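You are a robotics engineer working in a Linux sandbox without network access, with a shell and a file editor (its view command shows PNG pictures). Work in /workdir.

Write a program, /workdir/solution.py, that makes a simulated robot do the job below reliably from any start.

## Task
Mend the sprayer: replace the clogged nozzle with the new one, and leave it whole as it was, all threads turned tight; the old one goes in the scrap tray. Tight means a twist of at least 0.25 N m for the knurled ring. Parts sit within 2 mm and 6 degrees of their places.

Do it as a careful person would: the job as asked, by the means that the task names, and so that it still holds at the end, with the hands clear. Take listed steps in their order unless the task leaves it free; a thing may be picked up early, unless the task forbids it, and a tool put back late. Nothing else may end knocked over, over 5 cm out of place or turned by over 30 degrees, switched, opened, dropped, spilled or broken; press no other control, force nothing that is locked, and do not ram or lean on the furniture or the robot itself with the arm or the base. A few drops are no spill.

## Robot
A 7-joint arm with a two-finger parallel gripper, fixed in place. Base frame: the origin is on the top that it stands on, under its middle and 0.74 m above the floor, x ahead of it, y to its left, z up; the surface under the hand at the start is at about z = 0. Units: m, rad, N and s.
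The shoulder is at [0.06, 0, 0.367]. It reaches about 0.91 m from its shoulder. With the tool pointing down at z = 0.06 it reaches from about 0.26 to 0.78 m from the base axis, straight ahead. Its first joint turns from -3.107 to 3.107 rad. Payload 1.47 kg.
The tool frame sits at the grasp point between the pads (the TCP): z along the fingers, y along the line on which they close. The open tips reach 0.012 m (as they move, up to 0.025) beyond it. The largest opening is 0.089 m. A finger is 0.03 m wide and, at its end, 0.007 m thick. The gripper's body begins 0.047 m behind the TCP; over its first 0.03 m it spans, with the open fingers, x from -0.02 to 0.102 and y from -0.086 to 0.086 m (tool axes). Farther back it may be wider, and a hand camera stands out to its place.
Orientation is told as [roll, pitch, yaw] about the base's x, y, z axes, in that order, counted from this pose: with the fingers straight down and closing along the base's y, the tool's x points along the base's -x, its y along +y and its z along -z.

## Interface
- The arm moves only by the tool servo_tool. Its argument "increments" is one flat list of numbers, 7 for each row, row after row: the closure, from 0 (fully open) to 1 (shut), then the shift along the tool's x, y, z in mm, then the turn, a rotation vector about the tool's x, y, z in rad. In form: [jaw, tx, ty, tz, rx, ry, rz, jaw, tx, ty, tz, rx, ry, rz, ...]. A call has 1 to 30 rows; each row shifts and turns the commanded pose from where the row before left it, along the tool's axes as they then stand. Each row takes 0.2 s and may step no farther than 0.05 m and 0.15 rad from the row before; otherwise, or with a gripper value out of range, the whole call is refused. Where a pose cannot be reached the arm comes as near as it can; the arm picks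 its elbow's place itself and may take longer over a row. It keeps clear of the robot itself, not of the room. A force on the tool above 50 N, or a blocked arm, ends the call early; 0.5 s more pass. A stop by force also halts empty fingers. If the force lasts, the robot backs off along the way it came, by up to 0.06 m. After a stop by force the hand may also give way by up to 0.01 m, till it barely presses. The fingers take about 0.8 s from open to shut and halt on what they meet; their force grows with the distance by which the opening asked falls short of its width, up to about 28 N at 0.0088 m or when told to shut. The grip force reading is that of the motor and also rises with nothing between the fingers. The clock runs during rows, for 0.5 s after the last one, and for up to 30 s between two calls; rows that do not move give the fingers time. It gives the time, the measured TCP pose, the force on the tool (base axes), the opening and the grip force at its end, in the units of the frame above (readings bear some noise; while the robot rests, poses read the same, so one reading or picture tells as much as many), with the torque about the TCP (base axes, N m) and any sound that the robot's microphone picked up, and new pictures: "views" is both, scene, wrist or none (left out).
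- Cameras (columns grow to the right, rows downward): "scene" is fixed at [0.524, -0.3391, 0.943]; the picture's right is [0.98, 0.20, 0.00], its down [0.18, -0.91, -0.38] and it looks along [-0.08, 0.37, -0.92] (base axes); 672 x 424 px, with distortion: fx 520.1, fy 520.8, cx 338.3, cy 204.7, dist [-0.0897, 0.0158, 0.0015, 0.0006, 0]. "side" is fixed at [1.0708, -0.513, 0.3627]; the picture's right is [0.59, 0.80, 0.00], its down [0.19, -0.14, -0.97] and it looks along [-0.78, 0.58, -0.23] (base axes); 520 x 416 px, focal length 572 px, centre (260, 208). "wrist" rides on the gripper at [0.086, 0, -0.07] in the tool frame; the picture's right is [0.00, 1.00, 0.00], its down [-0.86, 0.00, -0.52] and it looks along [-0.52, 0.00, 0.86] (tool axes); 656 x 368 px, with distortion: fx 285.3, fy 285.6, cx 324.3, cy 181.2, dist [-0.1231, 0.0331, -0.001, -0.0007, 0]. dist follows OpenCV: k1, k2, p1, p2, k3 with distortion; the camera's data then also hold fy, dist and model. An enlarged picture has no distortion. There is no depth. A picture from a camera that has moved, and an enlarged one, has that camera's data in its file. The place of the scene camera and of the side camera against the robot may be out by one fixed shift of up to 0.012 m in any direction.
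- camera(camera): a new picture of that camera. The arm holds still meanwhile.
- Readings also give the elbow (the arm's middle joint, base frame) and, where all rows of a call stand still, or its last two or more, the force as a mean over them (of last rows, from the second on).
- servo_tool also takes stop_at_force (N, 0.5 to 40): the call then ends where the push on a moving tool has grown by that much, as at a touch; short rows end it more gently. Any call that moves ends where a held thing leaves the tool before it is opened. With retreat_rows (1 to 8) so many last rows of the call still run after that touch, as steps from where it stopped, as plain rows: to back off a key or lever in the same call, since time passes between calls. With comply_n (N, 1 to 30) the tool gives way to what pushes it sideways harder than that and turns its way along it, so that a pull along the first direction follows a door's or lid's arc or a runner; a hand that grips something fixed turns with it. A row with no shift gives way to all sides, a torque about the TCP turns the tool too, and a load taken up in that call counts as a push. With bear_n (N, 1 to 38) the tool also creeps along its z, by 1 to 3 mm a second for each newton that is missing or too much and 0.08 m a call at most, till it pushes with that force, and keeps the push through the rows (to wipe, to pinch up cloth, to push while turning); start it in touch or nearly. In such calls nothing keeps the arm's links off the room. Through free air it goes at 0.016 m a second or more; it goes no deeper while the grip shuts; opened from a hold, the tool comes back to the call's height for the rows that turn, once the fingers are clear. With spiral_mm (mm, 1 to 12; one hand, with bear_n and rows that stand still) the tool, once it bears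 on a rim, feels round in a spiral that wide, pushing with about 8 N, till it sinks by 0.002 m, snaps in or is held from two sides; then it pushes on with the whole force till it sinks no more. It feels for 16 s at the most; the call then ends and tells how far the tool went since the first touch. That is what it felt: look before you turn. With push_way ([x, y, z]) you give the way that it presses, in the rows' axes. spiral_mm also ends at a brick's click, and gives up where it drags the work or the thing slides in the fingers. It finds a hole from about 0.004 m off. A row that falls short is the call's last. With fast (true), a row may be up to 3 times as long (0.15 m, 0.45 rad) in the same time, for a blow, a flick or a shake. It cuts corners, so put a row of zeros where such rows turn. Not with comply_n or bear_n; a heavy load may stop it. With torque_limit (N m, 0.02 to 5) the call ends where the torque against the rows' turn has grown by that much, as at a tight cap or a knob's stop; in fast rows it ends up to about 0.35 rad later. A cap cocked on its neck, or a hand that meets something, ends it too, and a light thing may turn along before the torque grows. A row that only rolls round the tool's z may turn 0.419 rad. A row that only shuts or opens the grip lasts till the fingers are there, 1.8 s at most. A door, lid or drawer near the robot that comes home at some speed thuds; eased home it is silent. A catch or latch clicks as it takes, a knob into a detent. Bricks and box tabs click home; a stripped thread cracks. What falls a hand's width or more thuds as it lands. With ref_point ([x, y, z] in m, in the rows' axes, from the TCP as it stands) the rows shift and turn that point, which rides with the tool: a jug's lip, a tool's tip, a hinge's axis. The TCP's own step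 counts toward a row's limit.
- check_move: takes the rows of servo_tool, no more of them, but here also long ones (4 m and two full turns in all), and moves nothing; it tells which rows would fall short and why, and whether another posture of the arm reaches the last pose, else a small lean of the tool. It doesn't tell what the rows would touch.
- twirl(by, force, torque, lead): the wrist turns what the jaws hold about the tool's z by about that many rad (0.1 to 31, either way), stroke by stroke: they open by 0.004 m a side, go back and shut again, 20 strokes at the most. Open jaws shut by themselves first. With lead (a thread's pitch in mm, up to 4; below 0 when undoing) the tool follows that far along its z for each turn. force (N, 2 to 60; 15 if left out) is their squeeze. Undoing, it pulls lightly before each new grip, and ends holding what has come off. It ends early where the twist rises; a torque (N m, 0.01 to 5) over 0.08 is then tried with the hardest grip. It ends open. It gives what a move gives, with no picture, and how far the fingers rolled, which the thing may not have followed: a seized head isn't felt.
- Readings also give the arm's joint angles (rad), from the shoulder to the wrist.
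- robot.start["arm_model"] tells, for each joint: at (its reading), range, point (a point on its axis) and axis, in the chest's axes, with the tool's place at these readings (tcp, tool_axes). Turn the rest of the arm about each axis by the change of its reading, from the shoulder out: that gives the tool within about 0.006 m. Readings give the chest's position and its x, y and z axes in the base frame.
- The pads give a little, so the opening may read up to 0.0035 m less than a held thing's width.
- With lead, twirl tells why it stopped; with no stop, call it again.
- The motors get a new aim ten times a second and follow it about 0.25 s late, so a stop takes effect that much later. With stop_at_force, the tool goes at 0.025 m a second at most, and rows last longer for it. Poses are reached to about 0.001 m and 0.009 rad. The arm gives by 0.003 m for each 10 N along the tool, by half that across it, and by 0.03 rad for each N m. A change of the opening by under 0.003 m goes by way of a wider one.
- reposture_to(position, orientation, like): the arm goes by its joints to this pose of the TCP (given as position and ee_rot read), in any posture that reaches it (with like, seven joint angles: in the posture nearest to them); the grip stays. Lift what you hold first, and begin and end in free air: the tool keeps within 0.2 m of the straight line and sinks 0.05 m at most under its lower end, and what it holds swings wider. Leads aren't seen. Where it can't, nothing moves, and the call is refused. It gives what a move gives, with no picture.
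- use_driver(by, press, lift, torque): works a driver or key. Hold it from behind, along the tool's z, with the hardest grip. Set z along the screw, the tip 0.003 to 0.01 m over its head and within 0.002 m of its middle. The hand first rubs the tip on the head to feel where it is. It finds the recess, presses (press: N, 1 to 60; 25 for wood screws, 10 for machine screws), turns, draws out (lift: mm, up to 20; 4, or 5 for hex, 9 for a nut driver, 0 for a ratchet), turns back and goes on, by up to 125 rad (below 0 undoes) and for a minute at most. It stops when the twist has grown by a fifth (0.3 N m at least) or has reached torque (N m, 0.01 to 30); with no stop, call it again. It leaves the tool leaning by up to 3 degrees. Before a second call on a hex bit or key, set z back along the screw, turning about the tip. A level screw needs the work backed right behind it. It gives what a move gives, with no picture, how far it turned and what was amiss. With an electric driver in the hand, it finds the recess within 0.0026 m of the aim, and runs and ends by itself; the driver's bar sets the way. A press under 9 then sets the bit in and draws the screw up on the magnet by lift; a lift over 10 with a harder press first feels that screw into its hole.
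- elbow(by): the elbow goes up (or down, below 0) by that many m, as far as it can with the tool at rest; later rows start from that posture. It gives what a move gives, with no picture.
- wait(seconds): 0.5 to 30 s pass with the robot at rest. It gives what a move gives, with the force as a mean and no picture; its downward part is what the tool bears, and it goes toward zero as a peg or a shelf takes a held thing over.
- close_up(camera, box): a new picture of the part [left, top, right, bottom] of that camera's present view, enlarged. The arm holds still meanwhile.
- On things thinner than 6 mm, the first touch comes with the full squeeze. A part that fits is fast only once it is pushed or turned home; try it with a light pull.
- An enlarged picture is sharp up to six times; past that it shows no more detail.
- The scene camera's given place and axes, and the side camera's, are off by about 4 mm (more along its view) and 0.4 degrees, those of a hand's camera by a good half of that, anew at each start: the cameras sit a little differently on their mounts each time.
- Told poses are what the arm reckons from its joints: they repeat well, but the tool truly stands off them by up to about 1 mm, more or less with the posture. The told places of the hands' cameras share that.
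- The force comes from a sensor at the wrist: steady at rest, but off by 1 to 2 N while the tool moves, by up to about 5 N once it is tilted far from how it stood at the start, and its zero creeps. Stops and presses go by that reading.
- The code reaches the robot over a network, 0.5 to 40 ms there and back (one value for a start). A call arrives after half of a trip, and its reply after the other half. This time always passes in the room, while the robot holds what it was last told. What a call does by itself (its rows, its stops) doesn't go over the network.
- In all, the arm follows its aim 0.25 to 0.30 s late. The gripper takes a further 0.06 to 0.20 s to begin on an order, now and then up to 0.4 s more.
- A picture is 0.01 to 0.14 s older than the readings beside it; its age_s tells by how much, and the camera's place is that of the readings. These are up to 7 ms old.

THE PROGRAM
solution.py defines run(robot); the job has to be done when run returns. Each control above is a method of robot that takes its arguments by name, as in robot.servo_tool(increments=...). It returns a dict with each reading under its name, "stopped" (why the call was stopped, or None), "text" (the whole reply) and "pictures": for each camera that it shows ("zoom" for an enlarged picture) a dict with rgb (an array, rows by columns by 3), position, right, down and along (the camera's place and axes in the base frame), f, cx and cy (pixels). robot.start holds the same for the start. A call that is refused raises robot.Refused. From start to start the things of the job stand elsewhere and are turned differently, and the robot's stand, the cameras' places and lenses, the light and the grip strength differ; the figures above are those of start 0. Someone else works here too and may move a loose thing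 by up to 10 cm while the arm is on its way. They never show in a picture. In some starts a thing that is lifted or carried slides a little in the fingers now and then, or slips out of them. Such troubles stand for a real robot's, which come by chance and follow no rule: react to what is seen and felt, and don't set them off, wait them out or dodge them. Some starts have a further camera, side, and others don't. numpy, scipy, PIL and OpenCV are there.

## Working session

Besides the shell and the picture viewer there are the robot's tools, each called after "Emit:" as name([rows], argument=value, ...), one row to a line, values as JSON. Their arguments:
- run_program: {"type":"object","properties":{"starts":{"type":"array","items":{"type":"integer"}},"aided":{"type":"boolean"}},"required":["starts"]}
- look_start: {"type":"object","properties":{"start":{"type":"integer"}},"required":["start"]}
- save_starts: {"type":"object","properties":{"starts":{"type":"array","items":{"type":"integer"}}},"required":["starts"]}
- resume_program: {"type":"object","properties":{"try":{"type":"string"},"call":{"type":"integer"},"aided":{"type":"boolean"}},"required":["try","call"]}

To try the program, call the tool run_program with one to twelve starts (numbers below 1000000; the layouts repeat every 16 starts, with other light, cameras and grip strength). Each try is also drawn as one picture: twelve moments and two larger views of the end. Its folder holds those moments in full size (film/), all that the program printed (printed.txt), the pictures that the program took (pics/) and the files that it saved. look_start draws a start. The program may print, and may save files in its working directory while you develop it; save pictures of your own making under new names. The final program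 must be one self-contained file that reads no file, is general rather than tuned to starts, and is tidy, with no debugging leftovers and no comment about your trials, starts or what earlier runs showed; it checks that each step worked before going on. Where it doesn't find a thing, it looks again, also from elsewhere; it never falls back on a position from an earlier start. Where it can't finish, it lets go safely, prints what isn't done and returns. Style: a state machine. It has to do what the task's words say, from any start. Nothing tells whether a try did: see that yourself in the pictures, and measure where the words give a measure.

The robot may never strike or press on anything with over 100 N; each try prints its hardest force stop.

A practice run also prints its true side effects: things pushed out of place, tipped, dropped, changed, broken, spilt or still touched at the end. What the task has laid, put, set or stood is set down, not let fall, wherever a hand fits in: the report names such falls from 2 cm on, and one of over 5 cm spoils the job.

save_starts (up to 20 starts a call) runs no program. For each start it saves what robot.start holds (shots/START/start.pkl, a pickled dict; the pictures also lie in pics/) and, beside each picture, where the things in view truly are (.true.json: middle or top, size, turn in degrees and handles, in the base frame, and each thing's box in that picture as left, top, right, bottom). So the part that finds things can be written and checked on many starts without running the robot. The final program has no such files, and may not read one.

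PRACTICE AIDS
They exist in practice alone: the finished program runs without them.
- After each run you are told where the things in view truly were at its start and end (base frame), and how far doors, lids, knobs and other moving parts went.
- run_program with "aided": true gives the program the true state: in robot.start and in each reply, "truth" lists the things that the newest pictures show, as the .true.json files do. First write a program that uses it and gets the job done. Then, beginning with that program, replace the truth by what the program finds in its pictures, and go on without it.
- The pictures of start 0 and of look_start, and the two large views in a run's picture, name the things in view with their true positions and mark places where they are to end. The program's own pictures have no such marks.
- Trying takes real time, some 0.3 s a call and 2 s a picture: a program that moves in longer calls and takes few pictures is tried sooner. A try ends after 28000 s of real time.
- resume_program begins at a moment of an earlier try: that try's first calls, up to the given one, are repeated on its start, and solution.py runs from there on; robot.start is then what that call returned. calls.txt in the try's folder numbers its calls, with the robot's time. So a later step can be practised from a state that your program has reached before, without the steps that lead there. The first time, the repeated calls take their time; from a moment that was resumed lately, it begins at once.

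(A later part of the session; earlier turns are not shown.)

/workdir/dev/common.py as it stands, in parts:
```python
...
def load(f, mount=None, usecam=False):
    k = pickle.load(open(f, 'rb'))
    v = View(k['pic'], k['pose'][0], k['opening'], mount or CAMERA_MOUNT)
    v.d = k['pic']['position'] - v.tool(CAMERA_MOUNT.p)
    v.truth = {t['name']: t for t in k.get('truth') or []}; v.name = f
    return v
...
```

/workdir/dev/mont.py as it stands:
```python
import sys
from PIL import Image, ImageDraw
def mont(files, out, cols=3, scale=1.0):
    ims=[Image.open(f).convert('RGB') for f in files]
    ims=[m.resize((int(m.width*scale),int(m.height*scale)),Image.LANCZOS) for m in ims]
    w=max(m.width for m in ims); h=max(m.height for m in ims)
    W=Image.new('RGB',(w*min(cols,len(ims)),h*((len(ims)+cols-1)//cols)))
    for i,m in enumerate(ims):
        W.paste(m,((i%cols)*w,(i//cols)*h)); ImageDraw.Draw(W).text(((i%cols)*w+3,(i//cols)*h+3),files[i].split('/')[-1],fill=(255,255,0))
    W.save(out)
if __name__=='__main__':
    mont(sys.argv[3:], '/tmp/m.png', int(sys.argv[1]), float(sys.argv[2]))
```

```bash
cd /workdir && cat src/00_head.py src/10_geometry.py src/20_models.py
```

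```text
"""Mend the sprayer: swap its clogged nozzle for the new one and build it up again."""

import itertools
import math

import cv2
import numpy as np
from scipy.spatial.transform import Rotation

MM = 0.001
CELL = 0.1 * MM
UP = np.array([0.0, 0.0, 1.0])
TOOL_DOWN = np.diag([-1.0, 1.0, -1.0])


# ---------------------------------------------------------------- geometry

class Pose:
    """A rigid placement: rotation matrix R and position p (m)."""

    def __init__(self, p=(0, 0, 0), R=None):
        self.p = np.array(p, float)
        self.R = np.eye(3) if R is None else np.array(R, float)

    def __call__(self, points):
        return np.asarray(points, float) @ self.R.T + self.p

    def __mul__(self, other):
        return Pose(self(other.p), self.R @ other.R)

    def local(self, points):
        return (np.asarray(points, float) - self.p) @ self.R

    def inverse(self):
        return Pose(self.local([0, 0, 0]), self.R.T)

    def shifted(self, by):
        return Pose(self.p + by, self.R)

    @property
    def axis(self):
        return self.R[:, 2]

    @property
    def yaw(self):
        return math.atan2(self.R[1, 0], self.R[0, 0])


def turn(vector):
    return cv2.Rodrigues(np.array(vector, float))[0]


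def turn_z(angle):
    return turn([0, 0, angle])


def turn_y(angle):
    return turn([0, angle, 0])


def turn_of(R):
    return Rotation.from_matrix(R).as_rotvec()


def unit(v):
    return v / (np.linalg.norm(v, axis=-1, keepdims=True) + 1e-12)


def angle_between(a, b):
    return math.acos(float(np.clip(np.dot(a, b), -1, 1)))


def shortest_turn(a, b):
    """The smallest rotation that takes direction a to direction b."""
    about = np.cross(a, b)
    if np.linalg.norm(about) < 1e-9:
        about = np.cross(a, [0.6, 0.8, 0.0])
    return turn(unit(about) * angle_between(a, b))


def wrap(angle, period=2 * math.pi):
    return (angle + period / 2) % period - period / 2


def on_table(x, y, yaw=0.0, z=0.0):
    return Pose([x, y, z], turn_z(yaw))


class Shape:
    """A solid made of a turned profile and of blocks, given in mm.

    profile: outline as (radius, height) corners.
    blocks: (x0, x1, y0, y1, z0, z1), optionally followed by the top's x0, x1, y0, y1.
    circles: (x, y, z, radius) of further visible level circles.
    """

    def __init__(self, profile=(), blocks=(), circles=(), spacing=1.5):
        self.profile = np.array(profile, float).reshape(-1, 2) * MM
        self.blocks = [np.array(b if len(b) == 10 else (*b, *b[:4])) * MM for b in blocks]
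        self.spacing = spacing * MM
        rings = [(0, 0, z, r) for r, z in self.profile if r > 0]
        rings += [np.array(c) * MM for c in circles]
        curves = [self._circle(*ring) for ring in rings]
        for block in self.blocks:
            corners = self._corners(block)
            for i in range(4):
                j = (i + 1) % 4
                curves += [self._line(corners[a], corners[b])
                           for a, b in ((i, j), (i + 4, j + 4), (i, i + 4))]
        self.creases = np.concatenate(curves)
        self.low, self.high = self.creases[:, 0].min(0), self.creases[:, 0].max(0)
        self.middle = (self.low + self.high) / 2
        self.radius = np.linalg.norm(self.creases[:, 0] - self.middle, axis=1).max()
        self.section = np.zeros((1, 1), bool)
        if len(self.profile):
            cells = np.round(self.profile / CELL).astype(np.int32)
            section = np.zeros((cells[:, 1].max() + 3, cells[:, 0].max() + 3), np.uint8)
            cv2.fillPoly(section, [cells], 1)
            section[0] = 0
            self.section = cv2.erode(section, np.ones((3, 3), np.uint8)).astype(bool)

    def _circle(self, x, y, z, r):
        a = np.linspace(0, 2 * math.pi, max(8, int(2 * math.pi * r / self.spacing)), endpoint=False)
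        c, s, zero = np.cos(a), np.sin(a), 0 * a
        return np.stack([np.c_[x + r * c, y + r * s, z + zero], np.c_[-s, c, zero]], 1)

    def _line(self, a, b):
        count = max(1, int(np.linalg.norm(b - a) / self.spacing))
        share = np.linspace(0.08, 0.92, count + 2)[1:-1, None]
        return np.stack([a + share * (b - a), np.tile(unit(b - a), (count, 1))], 1)

    @staticmethod
    def _corners(block):
        return np.array([(x, y, z) for (x0, x1, y0, y1), z in ((block[:4], block[4]), (block[6:], block[5]))
                         for x, y in ((x0, y0), (x1, y0), (x1, y1), (x0, y1))])

    def edges(self, eye):
        """Points and directions of the creases, and of the outline as seen from eye."""
        curves = [self.creases]
        bearing, away = math.atan2(eye[1], eye[0]), math.hypot(eye[0], eye[1]) + 1e-9
        for (r0, z0), (r1, z1) in zip(self.profile, self.profile[1:]):
            if z1 - z0 < 2 * MM:
                continue
            cosine = (r0 + (r1 - r0) / (z1 - z0) * (eye[2] - z0)) / away
            if abs(cosine) < 1:
                for a in (bearing + math.acos(cosine), bearing - math.acos(cosine)):
                    c, s = math.cos(a), math.sin(a)
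                    curves.append(self._line(np.array([r0 * c, r0 * s, z0]), np.array([r1 * c, r1 * s, z1])))
        return np.concatenate(curves)

    def contains(self, points):
        x, y, z = np.moveaxis(points, -1, 0)
        rows, columns = self.section.shape
        inside = self.section[np.clip(z / CELL + 0.5, 0, rows - 1).astype(int),
                              np.clip(np.hypot(x, y) / CELL + 0.5, 0, columns - 1).astype(int)]
        for block in self.blocks:
            share = (z - block[4]) / (block[5] - block[4])
            x0, x1, y0, y1 = (block[i] + share * (block[6 + i] - block[i]) for i in range(4))
            inside |= ((z > block[4] + CELL) & (z < block[5] - CELL) & (x > x0 + CELL) & (x < x1 - CELL)
                       & (y > y0 + CELL) & (y < y1 - CELL))
        return inside

    def hides(self, points, eye):
        """Which of the points (in the shape's frame) the shape hides from eye."""
        ray = unit(eye - points)
        with np.errstate(divide="ignore", invalid="ignore"):
            a, b = (self.low - points) / ray, (self.high - points) / ray
        enter = np.maximum(np.fmin(a, b).max(1), 0.3 * MM)
        leave = np.minimum(np.fmax(a, b).min(1), np.linalg.norm(eye - points, axis=1))
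        hidden = np.zeros(len(points), bool)
        near = leave > enter
        depth = enter[near, None] + (leave - enter)[near, None] * np.linspace(0, 1, 48) ** 1.5
        hidden[near] = self.contains(points[near, None] + depth[..., None] * ray[near, None]).any(1)
        return hidden


# ---------------------------------------------------------------- the things of the job

def ring_of_circles(count, distance, z, radius):
    angles = 2 * math.pi * np.arange(count) / count
    return [(distance * math.cos(a), distance * math.sin(a), z, radius) for a in angles]


NOZZLE = Shape([(0, 0), (6.2, 0), (7, 0.8), (7, 13), (11, 13), (11, 18), (7, 18), (7, 34), (2, 42), (0, 42)],
               circles=[(0, 0, 5.2, 7.1), (0, 0, 7, 7.1)], spacing=0.9)
BAFFLE = Shape([(7.6, 0), (15, 0), (15, 10), (7.6, 10), (7.6, 0)], spacing=1.1)
BAFFLE_HOLES = Shape(circles=ring_of_circles(8, 12, 10, 1), spacing=0.7)
CAP = Shape([(7.6, 0), (16.5, 0), (16.5, 4.5), (12.5, 4.5), (12.5, 16), (11.5, 17), (2.8, 17), (2.8, 14.5),
             (7.6, 7), (7.6, 0)],
            blocks=[(6, 11.5, -4, 4, 17, 26, 8.5, 11.5, -3.5, 3.5),
                    (-11.5, -6, -4, 4, 17, 26, -11.5, -8.5, -3.5, 3.5)], spacing=1.1)
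RING = Shape([(18.5, 0), (21.5, 0), (22.3, 0.8), (22.3, 29.5), (20.3, 31), (13.2, 31), (13.2, 28), (18.5, 28),
              (18.5, 0)])
BOSS = Shape([(7.4, 85), (18, 85), (18, 98), (17, 99), (7.4, 99), (7.4, 85)])
BODY = Shape(blocks=[(-24, 24, -23, 23, 10, 85), (-32, -24, -33, 33, 10, 36), (24, 32, -33, 33, 10, 36),
                     (24, 48, -6, 6, 56, 68), (-46, -24, -6, 6, 42, 76)], spacing=4)
PLATE = Shape(blocks=[(-55, 65, -50, 50, 0, 10)], spacing=3)
TRAY = Shape(blocks=[(-75, 75, -55, 55, 0, 28)], spacing=4)
BLOCK = Shape(blocks=[(-45, 45, -20, 20, 0, 18)], spacing=3)
LEAFLET = Shape(blocks=[(-210, 210, -96.5, -94.5, 0, 265, -210, 210, 37.5, 39.5)], spacing=8)
```

```bash
cd /workdir && cat src/30_vision.py dev/common.py dev/exp_lib.py
```

```text
# ---------------------------------------------------------------- pictures

CAMERA_MOUNT = Pose([0.0856, 0.0, -0.0707], [[0, -0.8558, -0.5172], [1, 0, 0], [0, -0.5172, 0.8558]])


def tip_reach(opening):
    """How far the fingertips stand beyond the TCP; they swing on links of 55 mm."""
    return 0.012 - 0.04204 + math.sqrt(0.055 ** 2 - (opening / 2 - 0.009) ** 2)


def finger_shape(opening):
    """The fingers and their links, a little generous, as they block the camera's view."""
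    y, tip = opening / 2 / MM - 0.6, tip_reach(opening) / MM + 1
    blocks = []
    for side in (1, -1):
        for x, inner, outer, z0, z1 in ((16, y, y + 9, tip - 42, tip), (16.5, y + 4, y + 15, tip - 50, tip - 8),
                                        (18, y - 1, y + 45, tip - 75, tip - 36)):
            blocks.append((-x, x, *sorted((side * inner, side * outer)), z0, z1))
    return Shape(blocks=blocks, spacing=20)


class View:
    """A picture of the hand camera, with the hand's place and the camera's mount."""

    def __init__(self, picture, tcp, opening, mount):
        rgb = np.ascontiguousarray(picture["rgb"][..., :3])
        self.f, self.centre = picture["f"], np.array([picture["cx"], picture["cy"]], float)
        if picture.get("dist") is not None:
            lens = np.array([[self.f, 0, self.centre[0]], [0, picture.get("fy", self.f), self.centre[1]], [0, 0, 1]])
            plain = lens.copy()
            plain[1, 1] = self.f
            rgb = cv2.undistort(rgb, lens, np.array(picture["dist"], float), None, plain)
        self.rgb = rgb.astype(np.float32)
        self.size = np.array(rgb.shape[1::-1])
        self.image = 60 * np.log(cv2.GaussianBlur(self.rgb, (0, 0), 0.9) + 25)
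        axes = np.c_[picture["right"], picture["down"], picture["along"]]
        self.tool = Pose(tcp, Rotation.from_matrix(axes @ CAMERA_MOUNT.R.T).as_matrix())
        self.fingers = (finger_shape(opening), self.tool)
        self.set_mount(mount)

    def set_mount(self, mount):
        self.camera = self.tool * mount

    def project(self, points):
        q = self.camera.local(points)
        return self.f * q[..., :2] / np.maximum(q[..., 2:], 1e-3) + self.centre

    def ray(self, pixels):
        q = (np.asarray(pixels, float) - self.centre) / self.f
        return unit(np.concatenate([q, np.ones_like(q[..., :1])], -1) @ self.camera.R.T)

    def at_height(self, pixels, z):
        ray = self.ray(pixels)
        return self.camera.p + ray * (z - self.camera.p[2]) / np.minimum(ray[..., 2:], -1e-3)

    def scale(self, point):
        """Pixels per metre at a point."""
        return self.f / max(self.camera.local(point)[2], 0.02)

    def sees(self, points, others=()):
        """Which points lie in the picture and are hidden neither by the fingers nor by the others."""
        pixels = self.project(points)
        seen = (pixels > 3).all(1) & (pixels < self.size - 4).all(1)
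        for shape, pose in (self.fingers, *others):
            seen[seen] = ~shape.hides(pose.local(points[seen]), pose.local(self.camera.p))
        return seen

    def outline(self, shape, pose, others=()):
        """The visible edge points of a shape: in its own frame, in the picture, and their normals there."""
        edges = shape.edges(pose.local(self.camera.p))
        edges = edges[self.sees(pose(edges[:, 0]), [(shape, pose), *others])]
        pixels = self.project(pose(edges[:, 0]))
        along = unit(self.project(pose(edges[:, 0] + CELL * edges[:, 1])) - pixels)
        return edges[:, 0], pixels, along[:, ::-1] * [1, -1]

    def nearest_edges(self, pixels, normals, reach):
        """For each pixel, the offset along its normal to a clear edge, and that edge's clearness (0 to 1)."""
        steps = np.arange(-math.ceil(reach) - 2.0, math.ceil(reach) + 2.5)
        line = pixels[:, None] + steps[None, :, None] * normals[:, None]
        aside = 1.5 * (normals[:, ::-1] * [1, -1])[:, None]
        left, middle, right = (cv2.remap(self.image, (line + k * aside).astype(np.float32), None,
                                         cv2.INTER_LINEAR, borderMode=cv2.BORDER_REPLICATE) for k in (-1, 0, 1))
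        mean = (left + middle + right) / 3
        across = np.linalg.norm(mean[:, 2:] - mean[:, :-2], axis=2) / 2
        along = np.linalg.norm(right - left, axis=2)[:, 2:-2] / 3
        before, peak, after = across[:, :-2], across[:, 1:-1], across[:, 2:]
        clear = np.maximum(peak - 1.5 * along, 0) ** 2
        clear = clear / (clear + EDGE_CONTRAST ** 2) * ((peak >= before) & (peak > after))
        offset = steps[2:-2] + 0.5 * (before - after) / np.minimum(before - 2 * peak + after, -1e-6)
        best = np.argmax(clear * peak ** 0.15 * np.exp(-(steps[2:-2] / reach) ** 2), axis=1)
        rows = np.arange(len(pixels))
        return np.clip(offset[rows, best], -reach - 1, reach + 1), clear[rows, best]


EDGE_CONTRAST = 1.6


def fit(views, arrange, spread, others=(), reaches=(8, 5, 3, 2, 2), guess=None):
    """Adjusts numbers until the edges of a model lie on those of the pictures.

    arrange(numbers) gives the model as (shape, pose) pairs, and may set the views' mount.
    spread is how far each number is expected to lie from zero; others only hide the model.
    Returns the numbers and the share of the model's edges that the pictures bear out.
    """
    spread = np.array(spread, float)
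    numbers = np.zeros(len(spread)) if guess is None else np.array(guess, float)
    support = 0.0
    for reach in reaches:
        model = arrange(numbers)
        matches = []
        for view, (k, (shape, pose)) in itertools.product(views, enumerate(model)):
            points, pixels, normals = view.outline(shape, pose, [*model[:k], *model[k + 1:], *others])
            if len(points):
                offset, clear = view.nearest_edges(pixels, normals, reach)
                matches.append((view, k, points, normals, pixels + offset[:, None] * normals, clear))
        if sum(len(match[2]) for match in matches) < 12:
            return numbers, 0.0

        def misses(values):
            placed = arrange(values)
            return np.concatenate([((view.project(placed[k][1](points)) - found) * normals).sum(1)
                                   for view, k, points, normals, found, _ in matches])

        clear = np.concatenate([match[5] for match in matches])
        miss = misses(numbers)
        nudges = np.diag(np.minimum(spread, 0.01) * 1e-3)
        slope = np.stack([(misses(numbers + nudge) - miss) / nudge.sum() for nudge in nudges], 1) * spread
        step = np.zeros(len(spread))
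        for width in (reach, 0.6 * reach, 0.4 * reach, 0.4 * reach):
            weight = clear / (1 + ((miss + slope @ step) / width) ** 2) ** 2 / (6 * reach)
            step = -np.linalg.solve((slope.T * weight) @ slope + np.eye(len(spread)),
                                    slope.T @ (weight * miss) + numbers / spread)
        numbers = numbers + step * spread
        support = float(np.mean(clear * np.exp(-((miss + slope @ step) / 1.6) ** 2)))
    arrange(numbers)
    return numbers, support
import glob, pickle, sys, os
import numpy as np
np.set_printoptions(precision=2, suppress=True, linewidth=200)
for _f in sorted(glob.glob('/workdir/src/*.py')):
    exec(compile(open(_f).read(), _f, 'exec'))
def load(f, mount=None, usecam=False):
    k = pickle.load(open(f, 'rb'))
    v = View(k['pic'], k['pose'][0], k['opening'], mount or CAMERA_MOUNT)
    v.d = k['pic']['position'] - v.tool(CAMERA_MOUNT.p)
    v.truth = {t['name']: t for t in k.get('truth') or []}; v.name = f
    return v
def draw(view, model, up=2, others=(), gamma=0.8):
    im = cv2.resize((255*(view.rgb/255)**gamma).astype(np.uint8), None, fx=up, fy=up, interpolation=cv2.INTER_CUBIC)
    for k, (shape, pose) in enumerate(model):
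        _, px, _ = view.outline(shape, pose, [*model[:k], *model[k+1:], *others])
        for u in px:
            cv2.circle(im, tuple(int(x) for x in np.round((u + 0.5) * up - 0.5)), 1, (0, 255, 255), -1)
    return im
def sheet(ims, cols=2, out='/tmp/m.png', scale=1.0):
    from PIL import Image
    h = max(m.shape[0] for m in ims); w = max(m.shape[1] for m in ims)
    W = np.zeros((h*((len(ims)+cols-1)//cols), w*min(cols, len(ims)), 3), np.uint8)
    for i, m in enumerate(ims): W[(i//cols)*h:(i//cols)*h+m.shape[0], (i%cols)*w:(i%cols)*w+m.shape[1]] = m
    if scale != 1: W = cv2.resize(W, None, fx=scale, fy=scale, interpolation=cv2.INTER_AREA)
    Image.fromarray(W).save(out)
import numpy as np, pickle, json, time
from PIL import Image
from scipy.spatial.transform import Rotation as Rot
R0 = np.diag([-1., 1., -1.])
def rot_of(e): return Rot.from_euler('xyz', e).as_matrix() @ R0
def euler_of(R): return Rot.from_matrix(R @ R0).as_euler('xyz')
def down(yaw): return rot_of([0, 0, yaw])
class A:
    def __init__(s, robot, jaw=0.):
        s.r = robot; s.last = robot.start; s.jaw = jaw; s.n = 0
        s.sync()
    def sync(s):
        s.p = np.array(s.last['position']); s.R = rot_of(s.last['ee_rot'])
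    def show(s, tag, full=False):
        l = s.last
        if full: print(tag, l['text'])
        else: print(tag, 't', l['time_s'], 'p', l['position'], 'rot', l['ee_rot'], 'F', l['contact_force'], 'T', l['wrist_torque'], 'op', l['opening'], l['finger_force'], 'stop', l['stopped'], 'q', l['joint angles'])
    def call(s, name, **k):
        s.last = getattr(s.r, name)(**k); return s.last
    def move(s, p=None, R=None, jaw=None, step=0.03, tag='move', still=0, **k):
        p = s.p if p is None else np.array(p, float); R = s.R if R is None else R
        if jaw is not None: s.jaw = jaw
        rv = Rot.from_matrix(s.R.T @ R).as_rotvec()
        n = int(max(1, np.ceil(np.linalg.norm(p - s.p) / step), np.ceil(np.linalg.norm(rv) / 0.14)))
        rows = []; Rc = s.R.copy(); d = (p - s.p) / n
        for i in range(n):
            rows.append([s.jaw, *(Rc.T @ d * 1000), *(rv / n)]); Rc = Rc @ Rot.from_rotvec(rv / n).as_matrix()
        rows += [[s.jaw, 0, 0, 0, 0, 0, 0]] * still
        for i in range(0, len(rows), 30):
            s.call('servo_tool', increments=[float(x) for r in rows[i:i+30] for x in r], **k)
            if s.last['stopped']: break
        if s.last['stopped']: s.sync()
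        else: s.p, s.R = p, R
        s.show(tag); return s.last
    def turn_to(s, yaw, p=None, **k):
        q = s.last['joint angles']; az = np.arctan2(s.p[1], s.p[0]-0.06)
        y = euler_of(s.R)[2]; yu = np.pi + az - q[6]; y = yu + (y - yu + np.pi) % (2*np.pi) - np.pi
        n = int(np.ceil(abs(yaw - y) / 2.0))
        for i in range(1, n+1): s.move(R=down(y + (yaw-y)*i/n), **k)
    def grip(s, jaw, tag='grip'):
        return s.move(jaw=jaw, tag=tag, still=2)
    def pic(s, name, cam='wrist', box=None):
        r = s.r.camera(camera=cam) if box is None else s.r.close_up(camera=cam, box=[int(b) for b in box])
        p = list(r['pictures'].values())[0]
        Image.fromarray(p['rgb']).save(name + '.png')
        pickle.dump(dict(pic=p, pose=(s.last['position'], s.last['ee_rot']), opening=s.last['opening'], truth=r.get('truth')), open(name + '.pkl', 'wb'))
        return r
def truth(r, name):
    for t in r.get('truth') or []:
        if t['name'] == name: return t
```

View /workdir/start0/pics/000_scene.png

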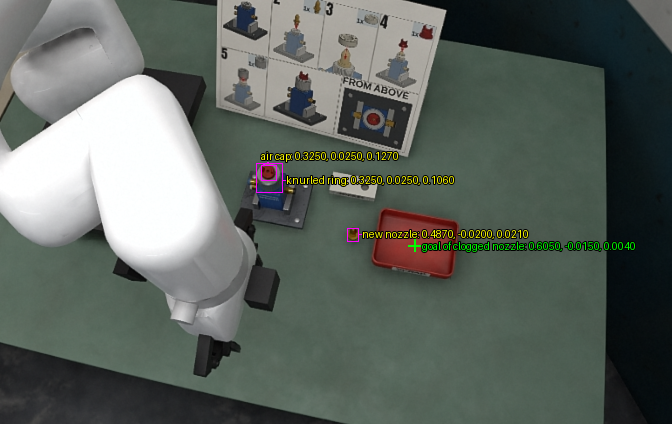

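```bash
cd /workdir && cat dev/dims.py dev/cal1.py dev/e4.py dev/e5.py; ls runs/009_start0 runs/010_start0 | head -120 | tr '\n' ' '
```

```text
exec(open('/workdir/dev/common.py').read())
from scipy.optimize import least_squares
X, Y = 0.325, 0.025
cal = [load(f) for f in sorted(glob.glob('/workdir/runs/009_start0/[vl]*_z.pkl')) + ['/workdir/runs/009_start0/v_hi.pkl']]
def arrange(n):
    m = CAMERA_MOUNT * Pose(n[:3], turn(n[3:6]))
    for v in cal: v.set_mount(m)
    return [(RING, on_table(X+n[6], Y+n[7], 0, 0.091)), (CAP, on_table(X+n[6]+n[8], Y+n[7]+n[9], n[10], 0.114)), (PLATE, on_table(X+n[6], Y+n[7]))]
n, sup = fit(cal, arrange, [.003]*3+[.005]*3+[.003]*2+[.0005]*2+[.1], reaches=(24, 20, 16, 12, 8, 5, 3, 2, 2), others=[(BODY, on_table(X, Y))])
MOUNT = CAMERA_MOUNT * Pose(n[:3], turn(n[3:6])); print('mount', n*1000, sup); asm = arrange(n)
pickle.dump((MOUNT.p, MOUNT.R), open('/workdir/dev/mount0.pkl', 'wb'))
def L(pat): return [load(f, MOUNT) for f in sorted(glob.glob('/workdir/runs/010_start0/%s_?.pkl' % pat))]
def place(vs, shape, x, y, z, yaw=0, others=()):
    n, s = fit(vs, lambda n: [(shape, on_table(x+n[0], y+n[1], yaw+n[2], z))], [.002, .002, .1], others, reaches=(12, 8, 5, 3, 2, 2))
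    return on_table(x+n[0], y+n[1], yaw+n[2], z), s
def circles(name, shape, sets, extra=()):
    print(name)
    for r, z in [tuple(c) for c in shape.profile if c[0] > 0] + [tuple(np.array(e) * MM) for e in extra]:
        M = []
        for vs, pose, others in sets:
            for v in vs:
                P, px, nr = v.outline(shape, pose, others)
                k = (abs(P[:, 2] - z) < 1e-6) & (abs(np.hypot(P[:, 0], P[:, 1]) - r) < 1e-6)
                if k.sum():
                    o, c = v.nearest_edges(px[k], nr[k], 3.5); M.append((v, pose, P[k], nr[k], px[k] + o[:, None] * nr[k], c))
        if not M: continue
        f = lambda d: np.concatenate([((v.project(pose(P * [1 + d[0]*MM/r, 1 + d[0]*MM/r, 1] + [0, 0, d[1]*MM])) - e) * nr).sum(1) * c for v, pose, P, nr, e, c in M] + [d * 1.0])
        s = least_squares(f, [0, 0], loss='cauchy', f_scale=0.6)
        c = np.concatenate([m[5] for m in M])
        print('   (%.1f, %.1f) -> (%.2f, %.2f) n=%d clear %.2f res %.2f' % (r/MM, z/MM, r/MM + s.x[0], z/MM + s.x[1], len(c), c.mean(), np.median(abs(s.fun))))
if __name__ == '__main__':
    S = on_table(X+n[6], Y+n[7]); base = [(BOSS, S), (BODY, S)]
    ims = []
    vr = L('ring'); pr, s = place(vr, RING, .36, -.12, 0); print('ring', pr.p*1000, s)
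    circles('ring', RING, [(cal, asm[0][1], [asm[1]])]); circles('ring table', RING, [(vr, pr, [])]); ims.append(draw(vr[0], [(RING, pr)], 1.5))
    vc = L('cap'); pc, s = place(vc, CAP, .43, -.12, 0, .07); vi = L('capin'); pi, s2 = place(vi, CAP, X, Y, .114, .07); print('cap', pc.p*1000, pc.yaw, s, pi.p*1000, pi.yaw, s2)
    circles('cap', CAP, [(vc, pc, [])]); circles('cap in', CAP, [(vi, pi, [])]); ims.append(draw(vc[1], [(CAP, pc)], 1.5))
    vb = L('baf'); pb, s = place(vb, BAFFLE, .5, -.119, 0); vi = L('bafin'); pi, s2 = place(vi, BAFFLE, X, Y, .104, others=[(NOZZLE, S.shifted([0, 0, .086]))]); print('baf', pb.p*1000, s, pi.p*1000, s2)
    circles('baffle', BAFFLE, [(vb, pb, [])]); circles('baffle in', BAFFLE, [(vi, pi, [(NOZZLE, S.shifted([0, 0, .086]))])]); ims.append(draw(vb[1], [(BAFFLE, pb), (BAFFLE_HOLES, on_table(*pb.p[:2], 0.087))], 1.5))
    vn = L('noz'); pn, s = place(vn, NOZZLE, .487, -.02, 0); vi = L('nozin'); pi, s2 = place(vi, NOZZLE, X, Y, .086, others=base); print('noz', pn.p*1000, s, pi.p*1000, s2)
    circles('nozzle', NOZZLE, [(vn, pn, [])]); circles('nozzle in', NOZZLE, [(vi, pi, base)]); ims.append(draw(vi[1], [(NOZZLE, pi)] + base, 1.5))
    vo = L('boss'); circles('boss', BOSS, [(vo, S, [])])
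    vo = L('body'); ims.append(draw(vo[1], base + [(PLATE, S)], 1.5)); ims.append(draw(L('tray')[1], [(TRAY, on_table(.605, -.015))], 1.5))
    sheet([m[:, 200:800] for m in ims], 3)
exec(open('/workdir/dev/common.py').read())
import time
res = {}
for s, (x, y, yaw) in {0: (0.325, 0.025, 0), 3: (0.375, 0.125, 0), 12: (0.475, 0.125, 0), 8: (0.2828, -0.1768, -np.pi/4)}.items():
  for usecam in (0, 1):
    vs = [load(f) for f in sorted(glob.glob(f'/workdir/runs/009_start{s}/[vl]*_z.pkl')) + [f'/workdir/runs/009_start{s}/v_hi.pkl']]
    if usecam:
        d = np.mean([v.d for v in vs], 0)
        for v in vs: v.tool.p += v.d - d
    def arrange(n):
        m = CAMERA_MOUNT * Pose(n[:3], turn(n[3:6]))
        for v in vs: v.set_mount(m)
        return [(RING, on_table(x+n[6], y+n[7], yaw, 0.091+n[8])), (CAP, on_table(x+n[6]+n[9], y+n[7]+n[10], yaw+n[11], 0.114+n[8]))]
    t = time.time()
    n, sup = fit(vs, arrange, [.003]*3+[.005]*3+[.003]*3+[.0005]*2+[.1], reaches=(24, 20, 16, 12, 8, 5, 3, 2, 2))
    print(s, usecam, n*1000, round(sup, 3), 'd', np.mean([v.d for v in vs], 0)*1000, round(time.time()-t, 1))
  if s == 0:
    model = arrange(n) + [(BODY, on_table(x, y, yaw)), (PLATE, on_table(x, y, yaw))]
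    sheet([draw(vs[i], model, 1.5) for i in (3, 4, 2, 9)])
Z = [224,125,424,237]
class B(A):
    watch = None
    def show(s, tag, full=False):
        l = s.last; t = truth(l, s.watch) if s.watch else None
        rel = ''
        if t: rel = 'rel %s yaw %s tilt %s at %s' % (np.round((np.array(t['centre']) - l['position']) * 1000, 1), t['yaw'], t['tilt'], t['centre'])
        print(tag, s.watch, 't', l['time_s'], 'p', l['position'], 'F', l['contact_force'], 'op', l['opening'], l['finger_force'], rel, (l['stopped'] or '')[:150], l.get('sound', ''), l['text'].split('chest axes')[1].split(']]')[1].replace('\n', ' | ')[:200] if not l['stopped'] else '')
def tr(a, name):
    t = None
    for cam in ('wrist', 'scene'):
        r = a.r.camera(camera=cam); t = truth(r, name)
        if t and 'centre' in t or t and 'top' in t: break
    print('   ', name, t and (t.get('centre', t.get('top')), t['yaw'], t.get('tilt')))
    return t
def fine(a, p):
    for i in range(2):
        d = np.array(p) - a.last['position']; a.move(a.p + d, tag='fine')
    a.p = np.array(p, float)
H = {'knurled ring': (0.0345, 0.0155, 0.2), 'air cap': (0.0305, 0.013, 0.4), 'baffle ring': (0.0255, 0.005, 0.4), 'clogged nozzle': (0.0455, 0.021, 0.6), 'new nozzle': (0.0455, 0.021, 0.6)}
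def pick(a, name, guess):
    a.watch = name; h, c, jaw = H[name]
    a.move([guess[0], guess[1], 0.2], jaw=jaw, tag='over')
    for i in range(3):
        a.move([guess[0], guess[1], guess[2] - c + h + 0.06], tag='hover')
        t = tr(a, name); a.pic('look_%s_%d' % (name[:3], a.n), box=Z); a.n += 1
        new = np.array(t['centre'])
        if np.linalg.norm(new - guess) < 0.003: break
        print('MOVED', name, guess, new); guess = new
    if t['tilt'] > 10: raise SystemError('tilted')
    p = new + [0, 0, h - c]
    a.move(p, step=0.02, tag='down'); fine(a, p); a.grip(1)
    if a.last['opening'] < 0.005:
        print('MISSED'); a.grip(jaw); return pick(a, name, guess)
def carry(a, name, xy):
    a.move([a.p[0], a.p[1], 0.2], step=0.02, tag='lift')
    if a.last['opening'] < 0.005 or a.last['stopped']: return False
    a.move([xy[0], xy[1], 0.2], tag='carry')
    a.pic('held_%s_%d' % (name[:3], a.n), box=[204,160,444,320]); a.n += 1
    return a.last['opening'] > 0.005 and not a.last['stopped']
def transfer(a, name, src, dst, held=False, fit=False):
    h, c, jaw = H[name]
    for k in range(3):
        if not held: pick(a, name, np.array(src))
        held = False
        if carry(a, name, dst): break
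        print('LOST', name); a.grip(jaw); a.move([a.p[0], a.p[1], 0.2]); src = tr(a, name)['centre']
    t = tr(a, name); off = np.array(t['centre']) - a.last['position']
    p = np.array([dst[0], dst[1], dst[2] + c]) - off
    a.move(p + [0, 0, 0.04 if fit and 'noz' not in name else 0.018], tag='lower')
    if fit:
        fine(a, a.p)
        a.move(p - [0, 0, 0.003], step=0.003, stop_at_force=4, tag='ins')
        if a.last['position'][2] > p[2] + 0.002 and name != 'knurled ring':
            a.call('servo_tool', increments=[1, 0, 0, 0, 0, 0, 0] * 12, bear_n=6, comply_n=1); a.show('bear'); a.sync()
    else:
        a.move(p - [0, 0, 0.005], step=0.003, stop_at_force=3, tag='set')
    if fit and name == 'knurled ring': return
    a.grip(jaw, tag='open'); a.move([a.p[0], a.p[1], 0.2], tag='up')
def run(robot):
    a = B(robot)
    T = {}
    for cam in robot.start['pictures']:
        for t in robot.camera(camera=cam)['truth']: T.setdefault(t['name'], {}).update(t)
    c = np.array(T['knurled ring']['centre']); syaw = np.radians(T['knurled ring']['yaw'])
    az = np.arctan2(c[1], c[0]-0.06); yaw = np.pi + syaw
    a.call('reposture_to', position=[c[0], c[1], 0.32], orientation=[0, 0, float(yaw)], like=[az, -0.4, 0, 2.3, 0, 1.2, 0]); a.sync()
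    a.move([c[0], c[1], 0.32], down(yaw)); a.pic('hi'); a.pic('hi_scene', 'scene')
    Rs = Rot.from_euler('z', syaw).as_matrix()
    spots = [c * [1, 1, 0] + Rs @ [x, -0.19, 0] for x in (0.03, 0.10, 0.17)]
    pick(a, 'knurled ring', c)
    for i in range(4):
        a.call('twirl', by=-31.0, force=20, lead=-1.5); a.show('tw')
        if a.last['finger_force'] > 3: break
    a.sync(); a.move(a.p + [0, 0, 0.06], step=0.01, tag='lift'); a.turn_to(yaw, tag='turn')
    transfer(a, 'knurled ring', c, spots[0], held=True)
    at = lambda z: [c[0], c[1], z]
    transfer(a, 'air cap', at(0.127), spots[1])
    transfer(a, 'baffle ring', at(0.109), spots[2])
    tray = T['scrap tray']; tray = tray.get('top', tray.get('centre'))
    transfer(a, 'clogged nozzle', at(0.107), [tray[0] - 0.02, tray[1], 0.004])
    transfer(a, 'new nozzle', T['new nozzle']['centre'], at(0.086), fit=True)
    transfer(a, 'baffle ring', spots[2] + [0, 0, 0.005], at(0.104), fit=True)
    transfer(a, 'air cap', spots[1] + [0, 0, 0.013], at(0.114), fit=True)
    transfer(a, 'knurled ring', spots[0] + [0, 0, 0.016], at(0.097), fit=True)
    a.watch = 'air cap'; a.r.camera(camera='wrist')
    for i in range(5):
        a.call('twirl', by=31.0, force=20, lead=1.5, torque=0.35); a.show('tw')
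        if a.last['stopped']: break
    a.sync(); a.jaw = 0.2; a.move(a.p + [0, 0, 0.06]); a.turn_to(yaw); a.pic('end_z', box=Z)
import sys
Z = [224,125,424,237]
def run(robot):
    out = sys.stdout; sys.stdout = open('log.txt', 'w')
    a = A(robot)
    T = {}
    for cam in robot.start['pictures']:
        for t in robot.camera(camera=cam)['truth']: T.setdefault(t['name'], {}).update(t)
    c = np.array(T['knurled ring']['centre']); syaw = np.radians(T['knurled ring']['yaw'])
    az = np.arctan2(c[1], c[0]-0.06); yaw = np.pi + az
    a.call('reposture_to', position=[0.40, 0, 0.36], orientation=[0, 0, np.pi], like=[0, -0.4, 0, 2.3, 0, 1.2, 0]); a.sync()
    for i, (z, tilt, r) in enumerate([(0, -0.5, 0.42), (-0.8, -0.5, 0.42), (0.6, -0.5, 0.42)]):
        R = rot_of([0, 0, z]) @ R0 @ Rot.from_euler('y', tilt).as_matrix() @ down(np.pi)
        a.move([0.06 + r*np.cos(z), r*np.sin(z), 0.40], R); rr = a.pic('survey%d' % i)
        for t in rr['truth']: T.setdefault(t['name'], {}).update(t)
    a.move([c[0], c[1], 0.32], down(yaw)); a.pic('scene', 'scene')
    a.move([c[0], c[1], 0.27]); a.pic('v_hi', box=[174, 20, 474, 188]); a.pic('v_hi_w')
    a.move([c[0], c[1], 0.19])
    for i, d in enumerate([0, 1.4, 2.6, -1.4, -2.6, 0]):
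        a.turn_to(yaw + d); a.pic('v%d_z' % i, box=Z); a.pic('v%d_m' % i, box=[124, 15, 524, 239])
    a.move([c[0], c[1], 0.15], jaw=0.2)
    for i, d in enumerate([0, 1.6, -1.6]):
        a.turn_to(yaw + d); a.pic('l%d_z' % i, box=[184, 130, 464, 287])
    a.turn_to(yaw); a.move([c[0], c[1], 0.25])
    n = T['new nozzle']['centre']
    for rows in ([0,0,0,100,0,0,0], [0,600,0,0,0,0,0, 0,0,0,0,0,0,4.0]):
        r = robot.check_move(increments=rows); print({k: v for k, v in r.items() if k not in ('truth', 'pictures')})
    a.move([0.55, -0.15, 0.25]); a.move([0.55, -0.15, 0.12])
    if abs(c[0] - 0.325) < 0.01 and abs(c[1] - 0.025) < 0.01:
        cam = robot.start['pictures']['side']; v = a.p - cam['position']; y0 = np.arctan2(v[1], v[0]) + np.pi / 2
        for i, (d, jaw) in enumerate([(0, 0), (-np.pi/2, 0), (-np.pi/2, 0.6), (-np.pi, 0.6)]):
            a.turn_to(y0 + d, jaw=jaw); a.grip(jaw); a.pic('hand%d' % i, 'side', [0, 0, 400, 320])
        a.turn_to(np.pi)
    for i, jaw in enumerate([0, 0.3, 0.5, 0.7, 0.85, 1]):
        a.grip(jaw); a.pic('fing%d' % i, box=[64, 76, 584, 368])
    pickle.dump(T, open('truth.pkl', 'wb')); sys.stdout.close(); sys.stdout = out
runs/009_start0: calls.txt film film.png fing0.pkl fing0.png fing1.pkl fing1.png fing2.pkl fing2.png fing3.pkl fing3.png fing4.pkl fing4.png fing5.pkl fing5.png hand0.pkl hand0.png hand1.pkl hand1.png hand2.pkl hand2.png hand3.pkl hand3.png l0_z.pkl l0_z.png l1_z.pkl l1_z.png l2_z.pkl l2_z.png log.txt pics printed.txt scene.pkl scene.png solution.py survey0.pkl survey0.png survey1.pkl survey1.png survey2.pkl survey2.png truth.pkl v0_m.pkl v0_m.png v0_z.pkl v0_z.png v1_m.pkl v1_m.png v1_z.pkl v1_z.png v2_m.pkl v2_m.png v2_z.pkl v2_z.png v3_m.pkl v3_m.png v3_z.pkl v3_z.png v4_m.pkl v4_m.png v4_z.pkl v4_z.png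 v5_m.pkl v5_m.png v5_z.pkl v5_z.png v_hi.pkl v_hi.png v_hi_w.pkl v_hi_w.png  runs/010_start0: baf_0.pkl baf_0.png baf_1.pkl baf_1.png bafin_0.pkl bafin_0.png bafin_1.pkl bafin_1.png bafin_2.pkl bafin_2.png block_0.pkl block_0.png block_1.pkl block_1.png block_2.pkl block_2.png body_0.pkl body_0.png body_1.pkl body_1.png body_2.pkl body_2.png body_3.pkl body_3.png boss_0.pkl boss_0.png boss_1.pkl boss_1.png boss_2.pkl boss_2.png calls.txt cap_0.pkl cap_0.png cap_1.pkl cap_1.png cap_2.pkl cap_2.png capin_0.pkl capin_0.png capin_1.pkl capin_1.png capin_2.pkl capin_2.png film film.png log.txt noz_0.pkl 
```

```bash
cd /workdir && python3 dev/mont.py 2 1 runs/009_start0/survey0.png runs/009_start3/survey0.png runs/009_start8/survey0.png runs/009_start12/survey0.png runs/009_start0/survey1.png runs/009_start8/survey2.png; nproc; free -g
```

```text
2
               total        used        free      shared  buff/cache   available
Mem:               3           0           3           0           0           3
Swap:              0           0           0
```

View /tmp/m.png

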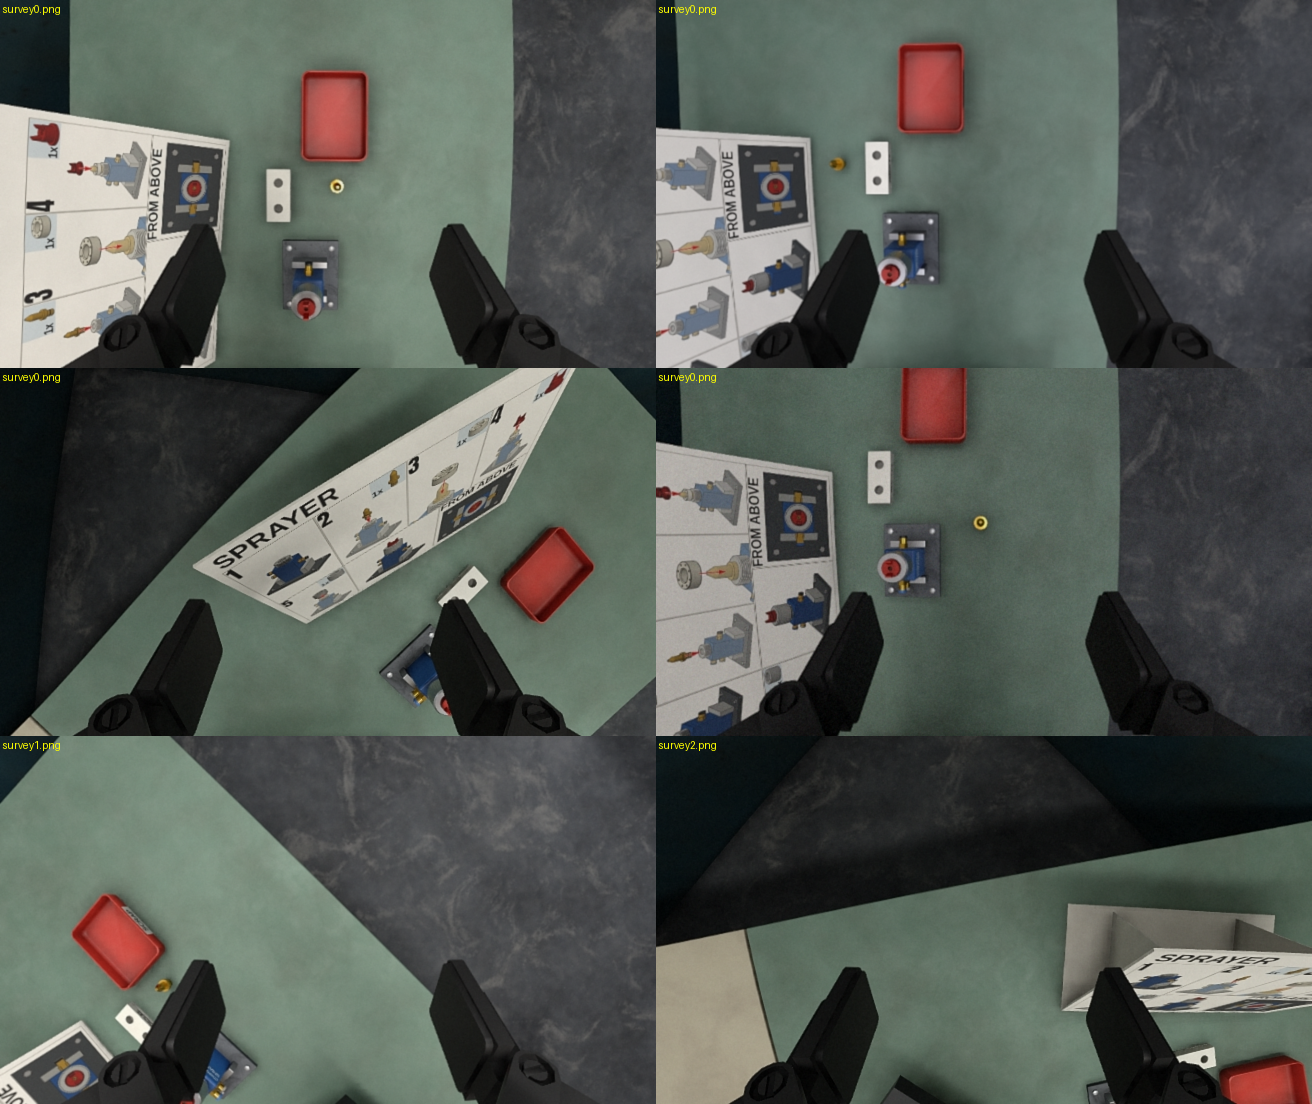

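```bash
cd /workdir && python3 dev/mont.py 4 0.6 $(for i in $(seq 0 15); do echo shots/$i/pics/000_scene.png; done); python3 - <<'E'
import json,glob,pickle,numpy as np
for s in range(16):
    T={}
    for f in glob.glob(f'shots/{s}/pics/*.true.json'):
        j=json.load(open(f))
        for t in (j if isinstance(j,list) else j.get('things',j.get('truth',[]))): T.setdefault(t['name'],{}).update(t)
    st=pickle.load(open(f'shots/{s}/start.pkl','rb'))
    print(s, st['position'], list(st['pictures']), *['%s %s y%s t%s|'%(k[:7],np.round(v.get('centre',v.get('top',[0])),3).tolist(),v.get('yaw'),v.get('tilt')) for k,v in T.items() if k in('knurled ring','new nozzle','scrap tray','nozzle block','leaflet')])
print(st.keys()); print(st['arm_model'])
E
```

```text
0 [0.3904, -0.2483, 0.3681] ['scene', 'wrist', 'side'] new noz [0.487, -0.02, 0.021] y-143.0 t0| knurled [0.325, 0.025, 0.106] y0.0 t0| scrap t [0.605, -0.015, 0.004] y0.0 tNone|
1 [0.3759, 0.3798, 0.3783] ['scene', 'wrist', 'side'] new noz [0.464, 0.233, 0.01] y175.0 t104| knurled [0.325, 0.075, 0.106] y0.0 t0| scrap t [0.605, 0.035, 0.004] y0.0 tNone| leaflet [0.337, 0.383, 0.133] y-12.0 t0| nozzle  [0.492, 0.171, 0.009] y15.0 t0|
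2 [0.3357, 0.1429, 0.4129] ['scene', 'wrist', 'side'] new noz [0.554, 0.141, 0.021] y135.0 t0| knurled [0.425, 0.025, 0.106] y0.0 t0| scrap t [0.705, -0.015, 0.004] y0.0 tNone| leaflet [0.499, 0.281, 0.133] y-2.0 t0|
3 [0.4614, 0.0366, 0.3588] ['scene', 'wrist', 'side'] new noz [0.527, 0.25, 0.021] y156.0 t0| knurled [0.375, 0.125, 0.106] y0.0 t0| scrap t [0.655, 0.085, 0.014] y0.0 t0| nozzle  [0.52, 0.18, 0.009] y0.0 t0|
4 [0.4334, 0.109, 0.335] ['scene', 'wrist', 'side'] new noz [0.59, 0.048, 0.021] y-21.0 t0| knurled [0.475, 0.075, 0.106] y0.0 t0| scrap t [0.755, 0.035, 0.004] y0.0 tNone| leaflet [0.427, 0.356, 0.133] y7.0 t0| nozzle  [0.62, 0.13, 0.009] y0.0 t0|
5 [0.4289, 0.3181, 0.3542] ['scene', 'wrist', 'side'] new noz [0.265, 0.001, 0.021] y-55.0 t0| knurled [0.325, 0.125, 0.106] y0.0 t0| scrap t [0.605, 0.085, 0.004] y0.0 tNone| leaflet [0.394, 0.406, 0.133] y-10.0 t0| nozzle  [0.47, 0.18, 0.009] y0.0 t0|
6 [0.3658, -0.0329, 0.4253] ['scene', 'wrist', 'side'] new noz [0.407, 0.001, 0.021] y89.0 t0| knurled [0.325, 0.075, 0.106] y0.0 t0| scrap t [0.605, 0.035, 0.004] y0.0 tNone|
7 [0.4178, -0.2251, 0.3511] ['scene', 'wrist', 'side'] new noz [0.453, 0.048, 0.021] y133.0 t0| knurled [0.325, 0.125, 0.106] y0.0 t0| scrap t [0.605, 0.085, 0.004] y0.0 tNone|
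8 [0.1819, -0.3663, 0.3399] ['scene', 'wrist', 'side'] new noz [0.336, -0.228, 0.021] y-14.0 t0| knurled [0.283, -0.177, 0.106] y-45.0 t0| scrap t [0.453, -0.403, 0.014] y-45.0 t0| nozzle  [0.424, -0.24, 0.009] y-45.0 t0|
9 [0.4605, -0.0747, 0.3377] ['scene', 'wrist', 'side'] new noz [0.457, -0.011, 0.021] y-164.0 t0| knurled [0.375, 0.025, 0.106] y0.0 t0| scrap t [0.655, -0.015, 0.014] y0.0 t0| nozzle  [0.52, 0.08, 0.009] y0.0 t0|
10 [0.3125, -0.2991, 0.4105] ['scene', 'wrist', 'side'] new noz [0.445, -0.082, 0.021] y11.0 t0| knurled [0.325, 0.025, 0.106] y0.0 t0| scrap t [0.605, -0.015, 0.004] y0.0 tNone|
11 [0.4086, 0.1872, 0.3383] ['scene', 'wrist', 'side'] new noz [0.224, -0.095, 0.021] y90.0 t0| knurled [0.325, -0.025, 0.106] y0.0 t0| scrap t [0.605, -0.065, 0.004] y0.0 tNone| leaflet [0.367, 0.203, 0.133] y-3.0 t0| nozzle  [0.47, 0.03, 0.009] y0.0 t0|
12 [0.4519, 0.077, 0.3237] ['scene', 'wrist', 'side'] new noz [0.541, 0.004, 0.021] y146.0 t0| knurled [0.475, 0.125, 0.106] y0.0 t0| scrap t [0.755, 0.085, 0.014] y0.0 t0| leaflet [0.42, 0.361, 0.133] y2.0 t0| nozzle  [0.62, 0.18, 0.009] y0.0 t0|
13 [0.4279, -0.1768, 0.3359] ['scene', 'wrist', 'side'] new noz [0.353, 0.094, 0.021] y-109.0 t0| knurled [0.375, -0.025, 0.106] y0.0 t0| scrap t [0.655, -0.065, 0.014] y0.0 t0| nozzle  [0.52, 0.03, 0.009] y0.0 t0|
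14 [0.3303, -0.2312, 0.3262] ['scene', 'wrist', 'side'] new noz [0.52, 0.063, 0.021] y175.0 t0| knurled [0.375, 0.075, 0.106] y0.0 t0| scrap t [0.655, 0.035, 0.004] y0.0 tNone|
15 [0.4063, -0.2211, 0.3318] ['scene', 'wrist', 'side'] new noz [0.436, -0.033, 0.021] y18.0 t0| knurled [0.275, 0.075, 0.106] y0.0 t0| scrap t [0.555, 0.035, 0.014] y0.0 t0|
dict_keys(['stopped', 'text', 'time_s', 'position', 'ee_rot', 'contact_force', 'wrist_torque', 'opening', 'finger_force', 'joint angles', 'elbow', 'chest position', 'chest axes', 'pictures', 'arm_model'])
{'at': [-0.69412, -0.19687, 0.11886, 2.23612, 0.02548, 1.10113, 2.55289], 'range': [[-3.05433, 3.05433], [-2.02458, 2.05949], [-3.05433, 3.05433], [-0.05236, 3.15905], [-3.05433, 3.05433], [-1.65806, 3.10669], [-3.05433, 3.05433]], 'point': [[0.06, 0.0, 0.0], [0.06, 0.0, 0.0], [0.0159, 0.0367, 0.2874], [0.0592, 0.0087, 0.2976], [0.3434, -0.1788, 0.2116], [0.3434, -0.1788, 0.2116], [0.4065, -0.2211, 0.1146]], 'axis': [[0.0, 0.0, 1.0], [0.6397, 0.7686, 0.0], [-0.1504, 0.1251, 0.9807], [0.5459, 0.8375, -0.0232], [0.7413, -0.4957, -0.4526], [0.5556, 0.8314, -0.0005], [-0.0003, -0.0003, -1.0]], 'slides': [False, False, False, False, False, False, False], 'tcp': [0.4065, -0.2211, -0.0352], 'tool_axes': [[-1.0, 0.0004, 0.0003], [0.0004, 1.0, -0.0003], [-0.0003, -0.0003, -1.0]]}
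```

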